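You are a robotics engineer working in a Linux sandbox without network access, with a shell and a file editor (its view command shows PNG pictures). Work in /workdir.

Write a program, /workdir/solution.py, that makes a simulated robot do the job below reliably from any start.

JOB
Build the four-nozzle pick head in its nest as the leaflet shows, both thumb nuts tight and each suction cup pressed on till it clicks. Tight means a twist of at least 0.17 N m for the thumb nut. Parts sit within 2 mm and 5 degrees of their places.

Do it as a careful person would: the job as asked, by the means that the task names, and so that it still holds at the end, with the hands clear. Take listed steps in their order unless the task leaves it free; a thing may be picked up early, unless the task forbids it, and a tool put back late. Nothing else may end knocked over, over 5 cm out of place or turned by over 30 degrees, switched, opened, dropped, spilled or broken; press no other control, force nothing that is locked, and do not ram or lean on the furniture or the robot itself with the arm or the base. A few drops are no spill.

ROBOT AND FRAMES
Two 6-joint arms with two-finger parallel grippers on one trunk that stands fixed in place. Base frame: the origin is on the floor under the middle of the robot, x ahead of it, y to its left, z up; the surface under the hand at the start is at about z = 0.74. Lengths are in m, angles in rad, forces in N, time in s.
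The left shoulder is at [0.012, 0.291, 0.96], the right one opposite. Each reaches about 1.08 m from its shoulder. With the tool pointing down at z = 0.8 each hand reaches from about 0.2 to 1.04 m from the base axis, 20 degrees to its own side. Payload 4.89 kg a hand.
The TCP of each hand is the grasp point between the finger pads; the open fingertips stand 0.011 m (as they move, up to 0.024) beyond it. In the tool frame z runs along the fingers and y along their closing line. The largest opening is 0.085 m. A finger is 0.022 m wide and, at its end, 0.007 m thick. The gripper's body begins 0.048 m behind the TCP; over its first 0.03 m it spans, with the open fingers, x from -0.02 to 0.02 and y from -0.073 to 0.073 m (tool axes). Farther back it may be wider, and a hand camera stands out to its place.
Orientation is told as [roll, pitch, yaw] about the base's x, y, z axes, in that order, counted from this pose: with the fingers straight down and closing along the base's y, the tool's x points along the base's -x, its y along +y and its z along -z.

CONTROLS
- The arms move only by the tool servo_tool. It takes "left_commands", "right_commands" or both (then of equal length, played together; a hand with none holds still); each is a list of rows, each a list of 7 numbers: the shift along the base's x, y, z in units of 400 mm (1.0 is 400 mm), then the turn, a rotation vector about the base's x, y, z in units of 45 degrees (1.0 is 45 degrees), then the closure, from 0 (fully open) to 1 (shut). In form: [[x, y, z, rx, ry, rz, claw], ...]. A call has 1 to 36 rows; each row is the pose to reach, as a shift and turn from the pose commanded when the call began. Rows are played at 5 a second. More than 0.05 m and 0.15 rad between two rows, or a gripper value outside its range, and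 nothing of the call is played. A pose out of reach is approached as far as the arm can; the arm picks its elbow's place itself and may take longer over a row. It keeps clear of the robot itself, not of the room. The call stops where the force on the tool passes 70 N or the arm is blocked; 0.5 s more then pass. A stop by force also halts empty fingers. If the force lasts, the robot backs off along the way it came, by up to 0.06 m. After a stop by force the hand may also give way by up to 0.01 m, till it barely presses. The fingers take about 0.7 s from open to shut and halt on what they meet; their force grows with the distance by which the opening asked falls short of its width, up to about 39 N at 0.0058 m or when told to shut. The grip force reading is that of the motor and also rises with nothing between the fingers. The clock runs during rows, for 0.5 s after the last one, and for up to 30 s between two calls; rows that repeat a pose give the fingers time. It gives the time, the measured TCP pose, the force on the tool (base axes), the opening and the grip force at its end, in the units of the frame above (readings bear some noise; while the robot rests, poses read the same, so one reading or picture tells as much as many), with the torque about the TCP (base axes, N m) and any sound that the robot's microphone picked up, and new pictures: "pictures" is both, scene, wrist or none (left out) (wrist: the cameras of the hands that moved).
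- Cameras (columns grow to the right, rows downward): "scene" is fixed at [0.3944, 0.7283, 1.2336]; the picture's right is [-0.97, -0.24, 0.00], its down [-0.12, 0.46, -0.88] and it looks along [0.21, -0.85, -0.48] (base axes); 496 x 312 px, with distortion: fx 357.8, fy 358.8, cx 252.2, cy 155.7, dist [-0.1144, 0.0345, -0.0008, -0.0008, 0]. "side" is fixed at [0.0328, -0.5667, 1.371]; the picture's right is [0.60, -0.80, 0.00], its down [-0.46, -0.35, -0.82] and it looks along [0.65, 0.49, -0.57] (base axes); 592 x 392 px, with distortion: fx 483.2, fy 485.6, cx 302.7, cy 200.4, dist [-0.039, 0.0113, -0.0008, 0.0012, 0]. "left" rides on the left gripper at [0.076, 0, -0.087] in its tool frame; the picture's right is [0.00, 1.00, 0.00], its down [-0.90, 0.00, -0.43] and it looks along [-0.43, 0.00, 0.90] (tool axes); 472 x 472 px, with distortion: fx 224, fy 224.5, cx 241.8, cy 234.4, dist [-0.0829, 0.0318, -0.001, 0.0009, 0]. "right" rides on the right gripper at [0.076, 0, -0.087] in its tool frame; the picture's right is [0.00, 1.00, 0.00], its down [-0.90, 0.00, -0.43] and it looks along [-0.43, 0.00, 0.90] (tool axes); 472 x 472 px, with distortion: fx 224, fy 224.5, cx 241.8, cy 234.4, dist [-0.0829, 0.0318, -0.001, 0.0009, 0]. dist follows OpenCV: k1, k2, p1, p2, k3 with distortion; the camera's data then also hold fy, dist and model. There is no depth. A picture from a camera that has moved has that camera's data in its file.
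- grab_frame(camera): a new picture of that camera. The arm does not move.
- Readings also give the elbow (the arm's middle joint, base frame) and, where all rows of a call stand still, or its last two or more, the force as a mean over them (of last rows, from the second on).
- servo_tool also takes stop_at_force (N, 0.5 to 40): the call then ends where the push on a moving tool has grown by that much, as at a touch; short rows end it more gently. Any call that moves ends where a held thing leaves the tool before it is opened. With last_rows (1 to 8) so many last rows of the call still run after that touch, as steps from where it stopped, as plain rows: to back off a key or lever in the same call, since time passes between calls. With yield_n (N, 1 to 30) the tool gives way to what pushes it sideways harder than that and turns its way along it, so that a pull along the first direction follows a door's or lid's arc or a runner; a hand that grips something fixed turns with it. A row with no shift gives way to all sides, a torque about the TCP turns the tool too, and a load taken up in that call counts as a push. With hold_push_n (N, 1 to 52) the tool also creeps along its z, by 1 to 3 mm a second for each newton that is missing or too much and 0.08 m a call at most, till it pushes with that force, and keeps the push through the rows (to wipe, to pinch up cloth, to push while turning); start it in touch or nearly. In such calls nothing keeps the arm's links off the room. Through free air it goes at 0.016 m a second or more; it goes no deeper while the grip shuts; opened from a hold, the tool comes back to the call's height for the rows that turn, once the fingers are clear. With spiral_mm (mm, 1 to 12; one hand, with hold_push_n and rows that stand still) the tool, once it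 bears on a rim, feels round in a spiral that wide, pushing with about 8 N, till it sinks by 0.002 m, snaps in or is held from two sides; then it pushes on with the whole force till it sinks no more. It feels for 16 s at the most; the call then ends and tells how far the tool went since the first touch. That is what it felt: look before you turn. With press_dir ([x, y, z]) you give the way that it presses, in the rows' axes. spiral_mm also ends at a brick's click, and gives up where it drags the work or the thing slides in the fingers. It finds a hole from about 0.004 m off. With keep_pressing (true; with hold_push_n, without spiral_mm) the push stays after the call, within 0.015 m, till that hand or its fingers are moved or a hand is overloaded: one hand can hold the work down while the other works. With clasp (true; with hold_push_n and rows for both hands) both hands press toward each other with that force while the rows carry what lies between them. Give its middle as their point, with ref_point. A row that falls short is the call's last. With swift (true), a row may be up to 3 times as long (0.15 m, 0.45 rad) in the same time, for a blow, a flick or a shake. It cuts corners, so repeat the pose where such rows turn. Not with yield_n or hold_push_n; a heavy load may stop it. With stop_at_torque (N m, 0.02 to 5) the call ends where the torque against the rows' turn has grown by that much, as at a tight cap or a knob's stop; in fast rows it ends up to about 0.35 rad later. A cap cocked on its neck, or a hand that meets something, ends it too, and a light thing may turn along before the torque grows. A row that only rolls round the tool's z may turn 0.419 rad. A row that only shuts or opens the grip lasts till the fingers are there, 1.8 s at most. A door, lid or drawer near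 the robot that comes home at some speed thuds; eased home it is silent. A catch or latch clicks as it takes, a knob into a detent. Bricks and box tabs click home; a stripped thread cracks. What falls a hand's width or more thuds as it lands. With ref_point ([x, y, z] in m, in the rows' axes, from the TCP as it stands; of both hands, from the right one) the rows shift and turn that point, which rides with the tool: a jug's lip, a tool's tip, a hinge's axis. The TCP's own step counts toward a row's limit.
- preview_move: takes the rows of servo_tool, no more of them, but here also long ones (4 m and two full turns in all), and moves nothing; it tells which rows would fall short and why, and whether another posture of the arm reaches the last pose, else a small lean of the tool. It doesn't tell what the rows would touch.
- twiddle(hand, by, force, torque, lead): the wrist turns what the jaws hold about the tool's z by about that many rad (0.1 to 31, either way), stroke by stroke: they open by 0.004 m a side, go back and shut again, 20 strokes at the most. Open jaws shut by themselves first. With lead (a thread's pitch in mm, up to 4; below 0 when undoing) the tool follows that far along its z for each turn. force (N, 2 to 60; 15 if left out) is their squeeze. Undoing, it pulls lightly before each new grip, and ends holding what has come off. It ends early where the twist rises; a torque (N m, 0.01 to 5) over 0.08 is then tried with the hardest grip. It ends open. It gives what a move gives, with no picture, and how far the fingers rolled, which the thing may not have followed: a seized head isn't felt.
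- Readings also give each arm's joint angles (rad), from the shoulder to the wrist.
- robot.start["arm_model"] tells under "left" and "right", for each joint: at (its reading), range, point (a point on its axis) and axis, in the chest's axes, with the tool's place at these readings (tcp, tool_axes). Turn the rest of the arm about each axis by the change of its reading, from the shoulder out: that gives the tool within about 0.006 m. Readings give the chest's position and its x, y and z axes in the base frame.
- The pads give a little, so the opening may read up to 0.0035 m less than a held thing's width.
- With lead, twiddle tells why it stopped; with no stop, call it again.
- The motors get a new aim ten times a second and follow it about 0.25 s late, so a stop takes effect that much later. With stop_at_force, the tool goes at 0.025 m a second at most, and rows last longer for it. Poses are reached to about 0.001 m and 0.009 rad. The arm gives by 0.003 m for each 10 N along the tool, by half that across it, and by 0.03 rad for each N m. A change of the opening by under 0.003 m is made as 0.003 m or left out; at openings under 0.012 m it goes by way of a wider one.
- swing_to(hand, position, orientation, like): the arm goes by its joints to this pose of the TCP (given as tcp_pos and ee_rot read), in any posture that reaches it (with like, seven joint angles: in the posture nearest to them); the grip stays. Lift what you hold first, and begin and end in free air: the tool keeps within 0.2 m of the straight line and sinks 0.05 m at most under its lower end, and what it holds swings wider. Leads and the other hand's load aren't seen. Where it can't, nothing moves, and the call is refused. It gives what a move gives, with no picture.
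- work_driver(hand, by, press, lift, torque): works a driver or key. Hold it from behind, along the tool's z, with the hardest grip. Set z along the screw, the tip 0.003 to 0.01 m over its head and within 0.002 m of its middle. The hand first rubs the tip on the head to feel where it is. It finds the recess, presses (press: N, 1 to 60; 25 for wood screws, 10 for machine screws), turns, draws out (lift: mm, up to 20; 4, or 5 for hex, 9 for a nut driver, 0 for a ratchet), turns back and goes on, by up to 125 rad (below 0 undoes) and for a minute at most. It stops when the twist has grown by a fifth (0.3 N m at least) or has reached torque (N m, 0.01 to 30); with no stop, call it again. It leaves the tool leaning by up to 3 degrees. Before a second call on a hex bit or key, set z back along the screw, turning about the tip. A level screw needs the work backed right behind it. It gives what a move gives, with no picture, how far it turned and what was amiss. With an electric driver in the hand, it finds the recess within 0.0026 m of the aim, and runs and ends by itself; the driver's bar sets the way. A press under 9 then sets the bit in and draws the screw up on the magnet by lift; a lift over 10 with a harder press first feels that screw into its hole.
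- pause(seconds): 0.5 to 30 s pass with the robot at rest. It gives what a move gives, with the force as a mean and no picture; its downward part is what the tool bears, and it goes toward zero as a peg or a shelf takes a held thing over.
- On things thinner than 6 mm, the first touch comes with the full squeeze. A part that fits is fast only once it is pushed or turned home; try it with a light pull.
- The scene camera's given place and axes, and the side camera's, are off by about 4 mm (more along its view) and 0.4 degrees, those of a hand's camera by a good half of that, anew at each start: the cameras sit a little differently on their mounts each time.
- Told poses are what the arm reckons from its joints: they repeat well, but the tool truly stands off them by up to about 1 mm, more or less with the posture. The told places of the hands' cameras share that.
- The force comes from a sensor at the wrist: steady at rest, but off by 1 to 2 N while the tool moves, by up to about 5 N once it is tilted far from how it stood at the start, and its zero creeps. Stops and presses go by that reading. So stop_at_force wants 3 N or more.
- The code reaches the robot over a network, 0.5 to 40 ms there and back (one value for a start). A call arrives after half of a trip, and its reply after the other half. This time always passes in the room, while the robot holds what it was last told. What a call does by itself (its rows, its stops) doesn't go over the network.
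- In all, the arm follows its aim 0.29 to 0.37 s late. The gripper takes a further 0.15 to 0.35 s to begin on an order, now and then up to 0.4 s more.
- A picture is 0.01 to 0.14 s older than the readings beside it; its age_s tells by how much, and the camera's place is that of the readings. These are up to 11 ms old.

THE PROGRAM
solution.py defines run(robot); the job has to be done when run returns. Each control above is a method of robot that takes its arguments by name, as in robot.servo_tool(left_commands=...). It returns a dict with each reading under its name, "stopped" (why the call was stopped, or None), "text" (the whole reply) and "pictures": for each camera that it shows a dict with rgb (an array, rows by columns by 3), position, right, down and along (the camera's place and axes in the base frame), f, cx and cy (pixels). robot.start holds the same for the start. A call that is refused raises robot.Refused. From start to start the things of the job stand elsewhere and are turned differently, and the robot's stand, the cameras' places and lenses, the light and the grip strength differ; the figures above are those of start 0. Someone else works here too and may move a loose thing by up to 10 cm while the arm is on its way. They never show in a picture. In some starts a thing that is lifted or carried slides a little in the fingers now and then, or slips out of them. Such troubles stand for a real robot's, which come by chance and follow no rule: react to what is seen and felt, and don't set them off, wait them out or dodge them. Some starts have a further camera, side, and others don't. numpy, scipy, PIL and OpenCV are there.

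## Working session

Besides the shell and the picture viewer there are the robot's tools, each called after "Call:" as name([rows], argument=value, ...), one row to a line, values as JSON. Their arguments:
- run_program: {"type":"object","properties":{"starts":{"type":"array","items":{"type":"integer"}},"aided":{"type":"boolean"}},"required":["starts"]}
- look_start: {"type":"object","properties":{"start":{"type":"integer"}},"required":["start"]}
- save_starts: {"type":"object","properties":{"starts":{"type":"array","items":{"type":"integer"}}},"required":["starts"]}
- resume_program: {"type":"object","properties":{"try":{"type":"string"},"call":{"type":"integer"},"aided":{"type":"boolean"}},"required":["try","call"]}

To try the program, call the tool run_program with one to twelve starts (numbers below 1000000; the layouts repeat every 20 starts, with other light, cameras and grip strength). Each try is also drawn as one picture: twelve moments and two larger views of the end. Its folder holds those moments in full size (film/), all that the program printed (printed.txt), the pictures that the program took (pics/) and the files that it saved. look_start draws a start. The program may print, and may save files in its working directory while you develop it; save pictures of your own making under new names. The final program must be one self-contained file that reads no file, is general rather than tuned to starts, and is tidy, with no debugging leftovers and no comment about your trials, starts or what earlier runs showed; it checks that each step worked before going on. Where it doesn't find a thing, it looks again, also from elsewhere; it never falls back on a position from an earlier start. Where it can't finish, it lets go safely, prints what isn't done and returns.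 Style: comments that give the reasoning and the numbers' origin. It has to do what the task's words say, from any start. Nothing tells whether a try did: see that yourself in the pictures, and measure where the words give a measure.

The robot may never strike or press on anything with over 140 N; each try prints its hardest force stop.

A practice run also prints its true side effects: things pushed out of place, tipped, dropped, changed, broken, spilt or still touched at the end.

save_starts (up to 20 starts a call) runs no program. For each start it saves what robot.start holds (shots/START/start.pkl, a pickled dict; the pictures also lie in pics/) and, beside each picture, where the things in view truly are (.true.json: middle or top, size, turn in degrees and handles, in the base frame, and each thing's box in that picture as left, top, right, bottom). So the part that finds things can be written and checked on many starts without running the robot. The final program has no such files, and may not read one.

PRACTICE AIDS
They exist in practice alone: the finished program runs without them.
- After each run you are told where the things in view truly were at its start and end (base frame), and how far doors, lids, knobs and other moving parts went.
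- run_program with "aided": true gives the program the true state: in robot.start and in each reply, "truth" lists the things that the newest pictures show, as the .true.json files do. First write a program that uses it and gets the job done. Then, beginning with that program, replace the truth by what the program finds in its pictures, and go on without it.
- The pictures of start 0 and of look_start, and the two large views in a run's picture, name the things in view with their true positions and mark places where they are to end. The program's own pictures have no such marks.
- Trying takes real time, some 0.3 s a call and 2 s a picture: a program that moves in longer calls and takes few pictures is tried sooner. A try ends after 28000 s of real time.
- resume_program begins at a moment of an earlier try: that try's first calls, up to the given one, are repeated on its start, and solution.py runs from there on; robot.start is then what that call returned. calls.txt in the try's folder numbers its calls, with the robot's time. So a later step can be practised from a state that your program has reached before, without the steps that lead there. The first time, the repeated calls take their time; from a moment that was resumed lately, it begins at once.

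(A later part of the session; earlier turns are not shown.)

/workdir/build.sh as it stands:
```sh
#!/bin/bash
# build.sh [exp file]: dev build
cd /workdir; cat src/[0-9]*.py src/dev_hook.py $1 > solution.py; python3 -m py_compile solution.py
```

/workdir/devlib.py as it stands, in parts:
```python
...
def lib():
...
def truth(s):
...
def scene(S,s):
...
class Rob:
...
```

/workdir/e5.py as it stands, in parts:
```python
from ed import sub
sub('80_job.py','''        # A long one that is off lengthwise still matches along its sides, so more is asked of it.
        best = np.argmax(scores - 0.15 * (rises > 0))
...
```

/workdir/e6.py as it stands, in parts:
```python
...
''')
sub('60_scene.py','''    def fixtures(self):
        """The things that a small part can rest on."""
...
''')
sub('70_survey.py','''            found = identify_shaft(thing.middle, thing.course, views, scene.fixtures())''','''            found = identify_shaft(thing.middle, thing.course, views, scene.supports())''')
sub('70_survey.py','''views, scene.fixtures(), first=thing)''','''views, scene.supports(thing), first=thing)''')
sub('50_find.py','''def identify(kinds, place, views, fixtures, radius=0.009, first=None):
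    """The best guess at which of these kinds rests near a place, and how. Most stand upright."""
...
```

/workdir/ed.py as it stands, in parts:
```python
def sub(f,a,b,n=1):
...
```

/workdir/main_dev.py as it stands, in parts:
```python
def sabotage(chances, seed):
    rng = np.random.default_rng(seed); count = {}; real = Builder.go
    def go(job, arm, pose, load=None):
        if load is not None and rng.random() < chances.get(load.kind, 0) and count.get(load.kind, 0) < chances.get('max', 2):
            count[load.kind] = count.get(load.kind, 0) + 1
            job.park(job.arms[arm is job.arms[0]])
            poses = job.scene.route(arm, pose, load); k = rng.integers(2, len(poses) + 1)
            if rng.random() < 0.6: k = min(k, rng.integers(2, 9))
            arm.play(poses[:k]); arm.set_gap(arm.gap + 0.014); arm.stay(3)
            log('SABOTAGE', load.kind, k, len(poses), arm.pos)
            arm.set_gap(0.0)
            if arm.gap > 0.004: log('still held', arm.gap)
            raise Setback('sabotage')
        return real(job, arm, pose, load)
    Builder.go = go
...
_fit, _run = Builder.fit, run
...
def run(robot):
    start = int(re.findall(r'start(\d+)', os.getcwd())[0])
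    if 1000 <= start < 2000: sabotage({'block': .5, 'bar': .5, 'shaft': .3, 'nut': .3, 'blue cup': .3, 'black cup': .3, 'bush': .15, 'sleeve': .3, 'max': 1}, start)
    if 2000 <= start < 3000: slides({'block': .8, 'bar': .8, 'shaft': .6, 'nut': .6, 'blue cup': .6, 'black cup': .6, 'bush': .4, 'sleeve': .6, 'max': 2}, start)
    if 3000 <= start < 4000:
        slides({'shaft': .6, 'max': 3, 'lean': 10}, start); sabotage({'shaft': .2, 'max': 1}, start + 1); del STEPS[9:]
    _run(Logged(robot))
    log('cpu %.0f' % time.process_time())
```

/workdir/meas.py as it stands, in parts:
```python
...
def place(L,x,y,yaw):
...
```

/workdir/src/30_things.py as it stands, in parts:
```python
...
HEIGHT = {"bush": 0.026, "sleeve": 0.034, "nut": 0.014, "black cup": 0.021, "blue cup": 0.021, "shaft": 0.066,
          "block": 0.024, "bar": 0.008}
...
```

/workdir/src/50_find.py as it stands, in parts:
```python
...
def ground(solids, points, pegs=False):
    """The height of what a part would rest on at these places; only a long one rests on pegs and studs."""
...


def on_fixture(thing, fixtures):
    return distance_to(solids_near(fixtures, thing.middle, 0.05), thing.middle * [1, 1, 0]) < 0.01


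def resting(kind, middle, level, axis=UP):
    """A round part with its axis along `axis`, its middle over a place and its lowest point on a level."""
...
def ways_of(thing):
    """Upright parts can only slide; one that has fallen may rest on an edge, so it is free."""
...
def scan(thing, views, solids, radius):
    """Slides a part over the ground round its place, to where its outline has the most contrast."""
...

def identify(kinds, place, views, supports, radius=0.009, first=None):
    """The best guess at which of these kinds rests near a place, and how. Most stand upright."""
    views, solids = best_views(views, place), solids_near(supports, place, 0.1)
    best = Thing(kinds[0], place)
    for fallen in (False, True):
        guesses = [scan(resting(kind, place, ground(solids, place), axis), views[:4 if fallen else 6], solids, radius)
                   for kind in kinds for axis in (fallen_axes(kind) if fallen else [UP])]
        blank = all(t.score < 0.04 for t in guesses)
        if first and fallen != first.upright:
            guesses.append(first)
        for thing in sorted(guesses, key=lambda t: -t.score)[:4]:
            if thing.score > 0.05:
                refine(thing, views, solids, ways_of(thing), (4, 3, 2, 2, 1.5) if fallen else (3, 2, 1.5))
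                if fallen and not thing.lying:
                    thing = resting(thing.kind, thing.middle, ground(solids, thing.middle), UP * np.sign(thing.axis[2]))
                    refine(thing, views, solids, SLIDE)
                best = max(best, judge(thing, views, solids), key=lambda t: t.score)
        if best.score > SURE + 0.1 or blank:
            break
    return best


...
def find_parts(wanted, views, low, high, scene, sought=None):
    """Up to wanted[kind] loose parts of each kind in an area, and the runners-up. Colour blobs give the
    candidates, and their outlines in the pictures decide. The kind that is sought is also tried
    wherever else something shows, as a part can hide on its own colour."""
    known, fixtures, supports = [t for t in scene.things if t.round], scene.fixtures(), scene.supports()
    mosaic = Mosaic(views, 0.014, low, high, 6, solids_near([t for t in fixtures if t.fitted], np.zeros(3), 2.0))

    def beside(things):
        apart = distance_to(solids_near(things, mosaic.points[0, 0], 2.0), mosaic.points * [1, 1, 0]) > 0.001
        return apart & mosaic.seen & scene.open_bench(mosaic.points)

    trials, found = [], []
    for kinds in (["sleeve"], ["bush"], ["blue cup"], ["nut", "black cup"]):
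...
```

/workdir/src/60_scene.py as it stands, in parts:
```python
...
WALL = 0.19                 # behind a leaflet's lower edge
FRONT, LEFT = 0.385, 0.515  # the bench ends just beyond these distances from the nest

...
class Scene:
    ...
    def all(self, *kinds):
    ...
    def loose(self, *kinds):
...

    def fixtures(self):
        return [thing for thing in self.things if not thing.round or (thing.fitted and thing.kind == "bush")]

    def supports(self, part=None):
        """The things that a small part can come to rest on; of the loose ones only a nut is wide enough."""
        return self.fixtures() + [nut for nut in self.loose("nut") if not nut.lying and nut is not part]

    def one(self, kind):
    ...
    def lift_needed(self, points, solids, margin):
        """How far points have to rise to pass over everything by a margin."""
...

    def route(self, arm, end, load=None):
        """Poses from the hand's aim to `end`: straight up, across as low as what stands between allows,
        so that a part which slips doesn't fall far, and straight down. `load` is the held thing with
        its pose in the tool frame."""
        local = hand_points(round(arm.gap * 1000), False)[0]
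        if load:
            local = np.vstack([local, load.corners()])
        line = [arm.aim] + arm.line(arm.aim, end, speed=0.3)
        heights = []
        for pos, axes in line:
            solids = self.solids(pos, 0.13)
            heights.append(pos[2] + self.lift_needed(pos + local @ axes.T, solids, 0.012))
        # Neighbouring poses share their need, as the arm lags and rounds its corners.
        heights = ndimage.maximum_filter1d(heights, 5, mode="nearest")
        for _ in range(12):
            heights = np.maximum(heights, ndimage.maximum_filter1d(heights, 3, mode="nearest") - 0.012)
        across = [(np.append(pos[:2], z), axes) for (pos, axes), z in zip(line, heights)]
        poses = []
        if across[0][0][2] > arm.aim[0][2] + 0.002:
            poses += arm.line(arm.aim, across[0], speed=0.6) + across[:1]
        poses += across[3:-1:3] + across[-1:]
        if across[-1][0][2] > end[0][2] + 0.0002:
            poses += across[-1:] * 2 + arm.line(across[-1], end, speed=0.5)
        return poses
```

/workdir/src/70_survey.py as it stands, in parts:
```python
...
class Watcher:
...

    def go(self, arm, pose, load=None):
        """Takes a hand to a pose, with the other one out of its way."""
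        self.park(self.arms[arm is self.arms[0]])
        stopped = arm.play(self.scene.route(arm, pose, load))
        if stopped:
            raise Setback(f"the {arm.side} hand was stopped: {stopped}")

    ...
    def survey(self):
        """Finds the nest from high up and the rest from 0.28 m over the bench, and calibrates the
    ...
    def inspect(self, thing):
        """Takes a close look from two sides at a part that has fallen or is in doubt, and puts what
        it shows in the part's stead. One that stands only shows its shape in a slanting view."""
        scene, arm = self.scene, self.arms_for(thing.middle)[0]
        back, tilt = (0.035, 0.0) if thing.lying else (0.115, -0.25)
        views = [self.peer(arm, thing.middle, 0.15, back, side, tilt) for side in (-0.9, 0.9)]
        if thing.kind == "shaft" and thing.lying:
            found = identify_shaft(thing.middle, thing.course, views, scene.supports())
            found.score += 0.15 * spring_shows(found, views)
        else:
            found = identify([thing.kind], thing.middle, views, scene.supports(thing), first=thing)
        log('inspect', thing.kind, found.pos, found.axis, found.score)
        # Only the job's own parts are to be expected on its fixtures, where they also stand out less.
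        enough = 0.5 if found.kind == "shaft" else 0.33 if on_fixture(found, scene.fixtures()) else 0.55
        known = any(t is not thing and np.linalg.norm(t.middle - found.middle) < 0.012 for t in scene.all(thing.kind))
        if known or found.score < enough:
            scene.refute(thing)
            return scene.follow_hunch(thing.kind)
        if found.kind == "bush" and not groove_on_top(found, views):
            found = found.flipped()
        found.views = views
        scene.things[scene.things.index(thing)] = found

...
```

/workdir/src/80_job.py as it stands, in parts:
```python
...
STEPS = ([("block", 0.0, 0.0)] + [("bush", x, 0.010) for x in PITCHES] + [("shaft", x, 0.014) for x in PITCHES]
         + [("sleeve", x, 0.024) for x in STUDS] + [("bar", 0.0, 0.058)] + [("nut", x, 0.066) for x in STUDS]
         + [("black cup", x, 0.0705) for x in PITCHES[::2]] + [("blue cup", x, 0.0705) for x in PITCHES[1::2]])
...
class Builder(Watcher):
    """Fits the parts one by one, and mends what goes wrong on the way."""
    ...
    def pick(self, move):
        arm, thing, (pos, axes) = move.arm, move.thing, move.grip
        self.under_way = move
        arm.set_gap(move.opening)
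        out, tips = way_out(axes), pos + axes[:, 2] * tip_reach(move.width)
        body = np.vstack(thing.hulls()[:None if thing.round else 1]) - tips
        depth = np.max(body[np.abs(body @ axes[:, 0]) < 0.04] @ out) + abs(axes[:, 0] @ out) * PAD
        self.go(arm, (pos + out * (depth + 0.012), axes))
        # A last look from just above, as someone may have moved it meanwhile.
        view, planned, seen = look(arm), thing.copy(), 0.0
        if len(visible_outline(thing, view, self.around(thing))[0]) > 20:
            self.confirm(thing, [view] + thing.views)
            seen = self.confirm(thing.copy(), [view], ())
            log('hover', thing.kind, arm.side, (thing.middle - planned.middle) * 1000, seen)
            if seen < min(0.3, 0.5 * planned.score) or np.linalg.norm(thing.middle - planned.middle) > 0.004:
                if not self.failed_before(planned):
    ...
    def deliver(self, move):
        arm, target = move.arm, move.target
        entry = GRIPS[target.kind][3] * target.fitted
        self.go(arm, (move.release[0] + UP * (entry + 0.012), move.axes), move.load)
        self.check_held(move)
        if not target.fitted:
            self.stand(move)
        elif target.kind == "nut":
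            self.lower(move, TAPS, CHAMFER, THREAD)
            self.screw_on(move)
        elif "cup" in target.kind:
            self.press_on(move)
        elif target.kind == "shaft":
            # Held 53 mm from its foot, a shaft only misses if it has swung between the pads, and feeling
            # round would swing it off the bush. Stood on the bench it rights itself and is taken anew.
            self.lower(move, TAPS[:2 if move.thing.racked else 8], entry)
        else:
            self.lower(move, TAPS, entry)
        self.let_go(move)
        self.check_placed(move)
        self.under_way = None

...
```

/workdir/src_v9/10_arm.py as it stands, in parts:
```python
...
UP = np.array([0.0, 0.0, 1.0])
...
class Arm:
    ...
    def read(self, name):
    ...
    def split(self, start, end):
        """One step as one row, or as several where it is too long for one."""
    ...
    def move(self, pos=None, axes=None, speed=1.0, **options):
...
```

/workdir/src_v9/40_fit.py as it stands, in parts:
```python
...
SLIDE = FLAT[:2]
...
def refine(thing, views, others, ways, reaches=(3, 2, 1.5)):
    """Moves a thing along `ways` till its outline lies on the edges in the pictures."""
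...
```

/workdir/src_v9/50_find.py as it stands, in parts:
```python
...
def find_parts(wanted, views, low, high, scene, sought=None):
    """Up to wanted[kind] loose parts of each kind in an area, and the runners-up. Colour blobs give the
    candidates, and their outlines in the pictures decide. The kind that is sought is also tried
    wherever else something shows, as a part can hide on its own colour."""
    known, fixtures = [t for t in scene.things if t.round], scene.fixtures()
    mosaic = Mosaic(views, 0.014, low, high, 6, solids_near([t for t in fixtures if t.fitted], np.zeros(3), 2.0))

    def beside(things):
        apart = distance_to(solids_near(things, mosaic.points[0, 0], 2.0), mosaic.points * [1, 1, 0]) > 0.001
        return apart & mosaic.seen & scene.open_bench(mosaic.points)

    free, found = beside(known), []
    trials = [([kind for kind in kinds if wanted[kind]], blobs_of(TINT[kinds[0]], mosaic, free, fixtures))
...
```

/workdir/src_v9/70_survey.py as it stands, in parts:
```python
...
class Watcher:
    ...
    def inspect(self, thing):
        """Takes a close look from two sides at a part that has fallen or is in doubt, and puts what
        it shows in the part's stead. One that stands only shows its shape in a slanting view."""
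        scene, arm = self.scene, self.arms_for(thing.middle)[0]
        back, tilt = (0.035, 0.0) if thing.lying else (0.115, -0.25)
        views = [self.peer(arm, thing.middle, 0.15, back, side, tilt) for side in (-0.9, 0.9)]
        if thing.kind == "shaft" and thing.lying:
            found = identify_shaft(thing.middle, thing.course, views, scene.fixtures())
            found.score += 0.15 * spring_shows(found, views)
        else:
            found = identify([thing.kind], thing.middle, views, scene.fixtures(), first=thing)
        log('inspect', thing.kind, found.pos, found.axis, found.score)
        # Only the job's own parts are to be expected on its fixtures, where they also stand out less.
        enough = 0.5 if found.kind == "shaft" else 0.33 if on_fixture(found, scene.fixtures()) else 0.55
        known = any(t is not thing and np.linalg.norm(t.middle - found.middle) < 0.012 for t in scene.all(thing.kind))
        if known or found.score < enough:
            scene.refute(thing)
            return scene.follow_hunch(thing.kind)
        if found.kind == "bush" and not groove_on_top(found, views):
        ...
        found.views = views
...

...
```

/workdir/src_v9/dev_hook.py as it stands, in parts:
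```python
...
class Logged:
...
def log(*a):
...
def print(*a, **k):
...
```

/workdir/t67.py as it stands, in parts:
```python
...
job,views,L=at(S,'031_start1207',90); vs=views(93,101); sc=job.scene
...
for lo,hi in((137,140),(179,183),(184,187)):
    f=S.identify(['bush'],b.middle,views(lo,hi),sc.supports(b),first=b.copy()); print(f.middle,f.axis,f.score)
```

View /workdir/v/a.png

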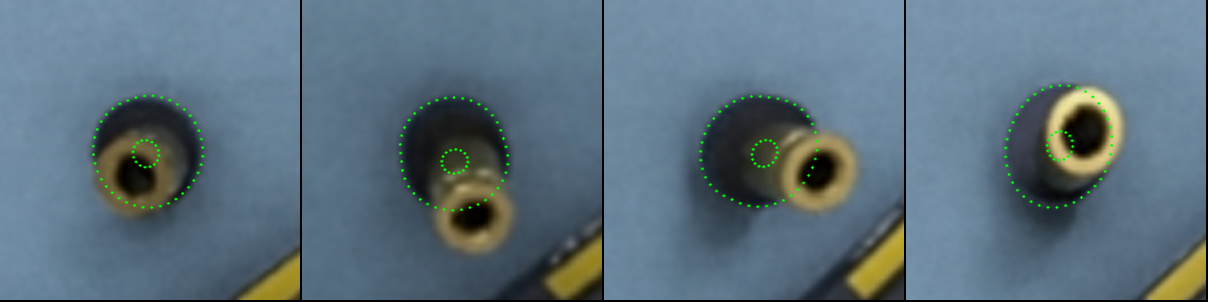

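```bash
cd /workdir && cat > e7.py <<'E'
from ed import sub
sub('60_scene.py','''    def fixtures(self):
        return [thing for thing in self.things if not thing.round or (thing.fitted and thing.kind == "bush")]

    def supports(self, part=None):
        """The things that a small part can come to rest on; of the loose ones only a nut is wide enough."""
        return self.fixtures() + [nut for nut in self.loose("nut") if not nut.lying and nut is not part]
''','''    def fixtures(self):
        """The things that a small part can rest on."""
        return [thing for thing in self.things if not thing.round or (thing.fitted and thing.kind == "bush")]
''')
sub('70_survey.py','''views, scene.supports())''','''views, scene.fixtures())''')
sub('70_survey.py','''views, scene.supports(thing), first=thing)''','''views, scene.fixtures(), first=thing)''')
s=open('src/50_find.py').read()
s=s.replace("known, fixtures, supports = [t for t in scene.things if t.round], scene.fixtures(), scene.supports()","known, fixtures = [t for t in scene.things if t.round], scene.fixtures()").replace('supports','fixtures')
open('src/50_find.py','w').write(s)
sub('50_find.py','''        blank = all(t.score < 0.04 for t in guesses)
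''','''        blank = all(t.score < 0.04 for t in guesses)
        if fallen and "nut" not in kinds:
            # A nut's top is wide enough for another part to land on, which then hides it.
            nut = np.array([[*place[:2], 0, 0, 0, 2 * radius, ground(solids, place) + HEIGHT["nut"]]])
            guesses += [scan(resting(kind, place, nut[0, 6]), views[:4], nut, radius) for kind in kinds]
''')
E
python3 e7.py; sed -i 's/sc.supports(b)/sc.fixtures()/' t67.py; python3 t67.py; grep -n "def identify(" -A30 src/50_find.py
```

```text
53.78447961807251 [(array([0.5823, 0.3991, 0.753 ]), array([0., 0., 1.]), np.float64(0.8348492481228175)), (array([0.4277, 0.0456, 0.747 ]), array([0., 0., 1.]), np.float64(0.7621471784666469)), (array([0.6693, 0.3641, 0.753 ]), array([0., 0., 1.]), np.float64(0.8293841282788493)), (array([0.4739, 0.1666, 0.761 ]), array([0., 0., 1.]), np.float64(0.8015193023899324)), (array([0.5274, 0.0156, 0.7496]), array([0.9987, 0.0062, 0.0514]), np.float64(0.5726184869619406)), (array([0.5705, 0.0242, 0.7565]), array([ 0.0636,  0.9812, -0.182 ]), np.float64(0.40809717721253025))]
None
[0.5775 0.0207 0.763 ] [0. 0. 1.] 0.10937142184744493
[0.5774 0.0176 0.763 ] [0. 0. 1.] 0.12493356614738557
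[0.5783 0.0233 0.7555] [-0.0155  0.999   0.0428] 0.18700527950814289
201:def identify(kinds, place, views, fixtures, radius=0.009, first=None):
202-    """The best guess at which of these kinds rests near a place, and how. Most stand upright."""
203-    views, solids = best_views(views, place), solids_near(fixtures, place, 0.1)
204-    best = Thing(kinds[0], place)
205-    for fallen in (False, True):
206-        guesses = [scan(resting(kind, place, ground(solids, place), axis), views[:4 if fallen else 6], solids, radius)
207-                   for kind in kinds for axis in (fallen_axes(kind) if fallen else [UP])]
208-        blank = all(t.score < 0.04 for t in guesses)
209-        if fallen and "nut" not in kinds:
210-            # A nut's top is wide enough for another part to land on, which then hides it.
211-            nut = np.array([[*place[:2], 0, 0, 0, 2 * radius, ground(solids, place) + HEIGHT["nut"]]])
212-            guesses += [scan(resting(kind, place, nut[0, 6]), views[:4], nut, radius) for kind in kinds]
213-        if first and fallen != first.upright:
214-            guesses.append(first)
215-        for thing in sorted(guesses, key=lambda t: -t.score)[:4]:
216-            if thing.score > 0.05:
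217-                refine(thing, views, solids, ways_of(thing), (4, 3, 2, 2, 1.5) if fallen else (3, 2, 1.5))
218-                if fallen and not thing.lying:
219-                    thing = resting(thing.kind, thing.middle, ground(solids, thing.middle), UP * np.sign(thing.axis[2]))
220-                    refine(thing, views, solids, SLIDE)
221-                best = max(best, judge(thing, views, solids), key=lambda t: t.score)
222-        if best.score > SURE + 0.1 or blank:
223-            break
224-    return best
225-
226-
227-def light_on_wall(part, view, radius, heights):
228-    """The light along nine lines that run up the side which a round part turns to a camera."""
229-    front, around = unit(part.local(view.place) * [1, 1, 0]), np.linspace(-0.8, 0.8, 9)[:, None, None]
230-    points = part.world(radius * (np.cos(around) * front + np.sin(around) * cross(UP, front)) + UP * heights[:, None])
231-    return view.sees(points).all() * sample(view.logs[..., 0], view.project(points))
```

```bash
cd /workdir && cat > e8.py <<'E'
from ed import sub
sub('50_find.py','''                refine(thing, views, solids, ways_of(thing), (4, 3, 2, 2, 1.5) if fallen else (3, 2, 1.5))
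                if fallen and not thing.lying:
''','''                ways = ways_of(thing)
                refine(thing, views, solids, ways, (4, 3, 2, 2, 1.5) if fallen else (3, 2, 1.5))
                if ways is not SLIDE and not thing.lying:
''')
E
python3 e8.py; python3 t67.py; ls cases | wc -l; ls cases | head -100 | tr '\n' ' '; grep -n "def case" -A22 devlib.py; grep -l "cases(" t*.py
```

```text
16.445216417312622 [(array([0.5823, 0.3991, 0.753 ]), array([0., 0., 1.]), np.float64(0.8348492481228175)), (array([0.4277, 0.0456, 0.747 ]), array([0., 0., 1.]), np.float64(0.7621471784666469)), (array([0.6693, 0.3641, 0.753 ]), array([0., 0., 1.]), np.float64(0.8293841282788493)), (array([0.4739, 0.1666, 0.761 ]), array([0., 0., 1.]), np.float64(0.8015193023899324)), (array([0.534 , 0.0159, 0.767 ]), array([0., 0., 1.]), np.float64(0.8633212488304698)), (array([0.5833, 0.0471, 0.7652]), array([-0.9858, -0.0035, -0.1679]), np.float64(0.46648807717235663))]
[0.534  0.0159 0.7957]
[0.5339 0.016  0.767 ] [0. 0. 1.] 0.8691219438448796
[0.534  0.0156 0.767 ] [0. 0. 1.] 0.8000503649836775
[0.534  0.0156 0.767 ] [0. 0. 1.] 0.8436339280215178
203
bar_41_139.pkl bar_44_142.pkl bar_47_142.pkl bar_52_142.pkl bar_56_142.pkl bar_57_139.pkl bar_58_130.pkl bar_65_143.pkl block_41_153.pkl block_44_156.pkl block_47_156.pkl block_52_156.pkl block_56_156.pkl block_58_144.pkl block_65_157.pkl bluecup_41_125.pkl bluecup_44_127.pkl bluecup_47_127.pkl bluecup_52_128.pkl bluecup_56_128.pkl bluecup_57_125.pkl bluecup_58_116.pkl bluecup_65_129.pkl bu_013_0_139.pkl bu_013_0_55.pkl bu_013_0_70.pkl bu_013_1_105.pkl bu_013_1_120.pkl bu_013_1_153.pkl bu_013_1_168.pkl bu_013_1_197.pkl bu_014_1011_135.pkl bu_014_1011_149.pkl bu_014_22_123.pkl bu_014_22_138.pkl bu_014_35_101.pkl bu_014_35_115.pkl bu_014_35_143.pkl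 bu_016_103_94.pkl bu_016_104_103.pkl bu_016_106_111.pkl bu_016_108_109.pkl bu_016_1116_110.pkl bu_016_1116_124.pkl bu_016_114_63.pkl bu_019_103_100.pkl bu_019_104_103.pkl bu_019_106_138.pkl bu_019_108_137.pkl bu_019_108_152.pkl bu_019_2014_63.pkl bu_020_1102_112.pkl bu_020_1115_113.pkl bu_020_1115_154.pkl bu_020_2001_141.pkl bu_020_2001_171.pkl bu_020_2001_201.pkl bu_020_2008_119.pkl bu_020_2008_134.pkl bu_020_2010_134.pkl bu_020_2010_149.pkl bu_022_3001_104.pkl bu_022_3001_130.pkl bu_022_3001_149.pkl bu_022_3001_176.pkl bu_022_3001_190.pkl bu_023_1104_134.pkl bu_023_1104_160.pkl bu_023_1104_71.pkl bu_023_1109_131.pkl bu_023_1109_146.pkl bu_023_1109_160.pkl bu_024_1126_135.pkl bu_024_1126_149.pkl bu_024_1126_175.pkl bu_024_2023_108.pkl bu_024_3034_63.pkl bu_024_3038_128.pkl bu_027_1143_102.pkl bu_027_1143_118.pkl bu_027_1143_133.pkl bu_027_1143_159.pkl bu_027_1143_175.pkl bu_027_1148_115.pkl bu_027_1148_130.pkl bu_027_2023_97.pkl bu_027_2040_132.pkl bu_027_2040_146.pkl bu_027_2040_55.pkl bu_027_2040_74.pkl bu_027_2055_104.pkl ly_014_1019_230.pkl ly_014_1019_248.pkl ly_019_2005_436.pkl ly_019_2005_449.pkl ly_019_2005_469.pkl ly_019_2005_545.pkl ly_019_2005_567.pkl ly_020_2001_312.pkl ly_020_2001_329.pkl 86:def case(S,name):
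87-    st=pickle.load(open(f'/workdir/cases/{name}.pkl','rb')); S.log=lambda *a:None
88-    job=S.Builder(types.SimpleNamespace(start=st['start']))
89-    for a,x in zip(job.arms,st['arms']): a.__dict__.update(x)
90-    def mk(x):
91-        t=S.Thing(x['kind'],x['pos']); t.racked=x['kind']=='shaft' and x['axes'][2,2]>.96 and not x['fitted']; t.__dict__.update(x); return t
92-    job.area=st['area']; job.scene.things=[mk(x) for x in st['things']]; job.scene.leaflets=[mk(l) for l in st['leaflet']] if isinstance(st['leaflet'],list) else [mk(st['leaflet']),S.Thing('leaflet',job.scene.one('nest').pos+[.19,-.72,0],S.turn(S.UP*-np.pi/2))]; job.scene.strange=st['strange']
93-    vs=[]
94-    for x in st['views']:
95-        v=S.View.__new__(S.View); v.__dict__.update(x); v.clear=v.clear.astype('f4'); v.read_colours(); vs.append(v)
96-    return job,vs,st['extra']
97:def cases(pat): return sorted(os.path.basename(f)[:-4] for f in glob.glob(f'/workdir/cases/{pat}.pkl'))
t23.py
t24.py
t25.py
t28.py
t29.py
t30.py
t40.py
t51.py
t52.py
t53.py
t54.py
t56.py
t60.py
```

```bash
cd /workdir && cat > e9.py <<'E'
from ed import sub
sub('60_scene.py','''    def route(self, arm, end, load=None):''','''    def route(self, arm, end, load=None, margin=MARGIN):''')
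sub('60_scene.py','''self.lift_needed(pos + local @ axes.T, solids, 0.012))''','''self.lift_needed(pos + local @ axes.T, solids, margin))''')
sub('60_scene.py','''FRONT, LEFT =''','''MARGIN = 0.012              # over what the hand passes: more than a part slides in the fingers
FRONT, LEFT =''')
sub('70_survey.py','''    def go(self, arm, pose, load=None):''','''    def go(self, arm, pose, load=None, margin=MARGIN):''')
sub('70_survey.py','''self.scene.route(arm, pose, load))''','''self.scene.route(arm, pose, load, margin))''')
sub('80_job.py','''        self.go(arm, (move.release[0] + UP * (entry + 0.012), move.axes), move.load)
''','''        # After a setback the part may hang from the very tips of the fingers.
        margin = MARGIN + 0.025 * (move.put_downs > 0)
        self.go(arm, (move.release[0] + UP * (entry + margin), move.axes), move.load, margin)
''')
sub('80_job.py','''(pos + out * (depth + 0.012), axes))''','''(pos + out * (depth + MARGIN), axes))''')
s=open('main_dev.py').read().replace("def go(job, arm, pose, load=None):","def go(job, arm, pose, load=None, *more):").replace("return real(job, arm, pose, load)","return real(job, arm, pose, load, *more)")
open('main_dev.py','w').write(s)
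E
python3 e9.py; cat > t69.py <<'E'
# survey regression against the truth
from devlib import *
import sys,time
S=lib(); S.log=lambda *a:None
runs=[r.split('/')[-2] for r in sorted(glob.glob('runs/02[378]*/log.pkl')+glob.glob('runs/031*/log.pkl'),reverse=True)]
by={}
for r in runs: by.setdefault(int(r.split('start')[1])%20,r)
for lay in sorted(by)[int(sys.argv[1])::2]:
    run=by[lay]; job=S.Builder(Rob(run)); t0=time.time()
    try: job.survey()
    except AssertionError: print(run,'skip'); continue
    tr=np.array([t['centre'] for t in truth(lay) if t['name'] in('guide bush','nozzle shaft','spacer sleeve','suction cup','keeper bar')])
    errs=[(np.linalg.norm(tr-t.middle,axis=1).min()*1000,t.kind) for t in job.scene.things if t.kind in('bush','shaft','sleeve','black cup','blue cup','bar')]
    print(run,len(job.scene.things),'%.0fs'%(time.time()-t0),'worst %.1f %s'%max(errs),'nuts',[(round(t.middle[2],3),round(t.axis[2],2),round(t.score,2)) for t in job.scene.all('nut')],flush=True)
E
(timeout 570 python3 t69.py 0 > v/a.txt 2>&1 & timeout 570 python3 t69.py 1 > v/b.txt 2>&1; wait); cat v/a.txt v/b.txt | sed 's/np.float64//g'
```

```text
027_start2040 21 33s worst 1.6 bush nuts [((0.747), (1.0), (0.92)), ((0.747), (1.0), (0.82))]
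031_start1202 21 28s worst 1.3 black cup nuts [((0.747), (1.0), (0.94)), ((0.747), (1.0), (0.83))]
023_start1104 21 29s worst 1.6 blue cup nuts [((0.747), (1.0), (0.87)), ((0.747), (1.0), (0.86))]
028_start4046 21 53s worst 1.1 black cup nuts [((0.747), (1.0), (0.93)), ((0.757), (1.0), (0.54))]
028_start4008 21 66s worst 1.0 shaft nuts [((0.747), (1.0), (0.94)), ((0.757), (1.0), (0.5))]
023_start2010 21 29s worst 1.0 blue cup nuts [((0.747), (1.0), (0.93)), ((0.747), (-1.0), (0.91))]
031_start4013 21 28s worst 0.9 blue cup nuts [((0.747), (1.0), (0.91)), ((0.747), (1.0), (0.9))]
031_start4015 21 27s worst 1.0 black cup nuts [((0.747), (1.0), (0.95)), ((0.751), (0.68), (0.91))]
028_start4038 21 45s worst 1.5 shaft nuts [((0.747), (1.0), (0.92)), ((0.757), (1.0), (0.9))]
028_start4021 21 32s worst 0.9 black cup nuts [((0.747), (1.0), (0.92)), ((0.747), (1.0), (0.88))]
027_start2023 21 27s worst 1.0 bush nuts [((0.747), (1.0), (0.94)), ((0.747), (1.0), (0.91))]
031_start1205 21 35s worst 1.3 blue cup nuts [((0.747), (1.0), (0.93)), ((0.747), (1.0), (0.92))]
031_start1207 21 27s worst 0.8 blue cup nuts [((0.747), (1.0), (0.85)), ((0.747), (1.0), (0.83))]
031_start4009 21 22s worst 1.2 black cup nuts [((0.747), (1.0), (0.95)), ((0.747), (1.0), (0.9))]
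027_start2051 21 28s worst 1.2 black cup nuts [((0.747), (1.0), (0.9)), ((0.747), (1.0), (0.87))]
031_start1214 21 26s worst 0.9 shaft nuts [((0.747), (1.0), (0.9)), ((0.747), (1.0), (0.89))]
031_start4016 21 30s worst 1.2 blue cup nuts [((0.751), (0.69), (0.93)), ((0.747), (1.0), (0.93))]
027_start2059 21 35s worst 0.8 blue cup nuts [((0.747), (1.0), (0.94)), ((0.747), (1.0), (0.93))]
```

```bash
cd /workdir && python3 - <<'E'
s=open('main_dev.py').read()
s=s.replace("    _run(Logged(robot))","""    if 6000 <= start < 7000:
        sabotage({'block': 1, 'max': 2}, start); del STEPS[2:]; Builder.review = lambda job: []
    _run(Logged(robot))""").replace("del STEPS[9:]\n","del STEPS[9:]; Builder.review = lambda job: []\n")
open('main_dev.py','w').write(s)
E
./build.sh main_dev.py; cp -r src src_v10
```

```text
(no output)
```

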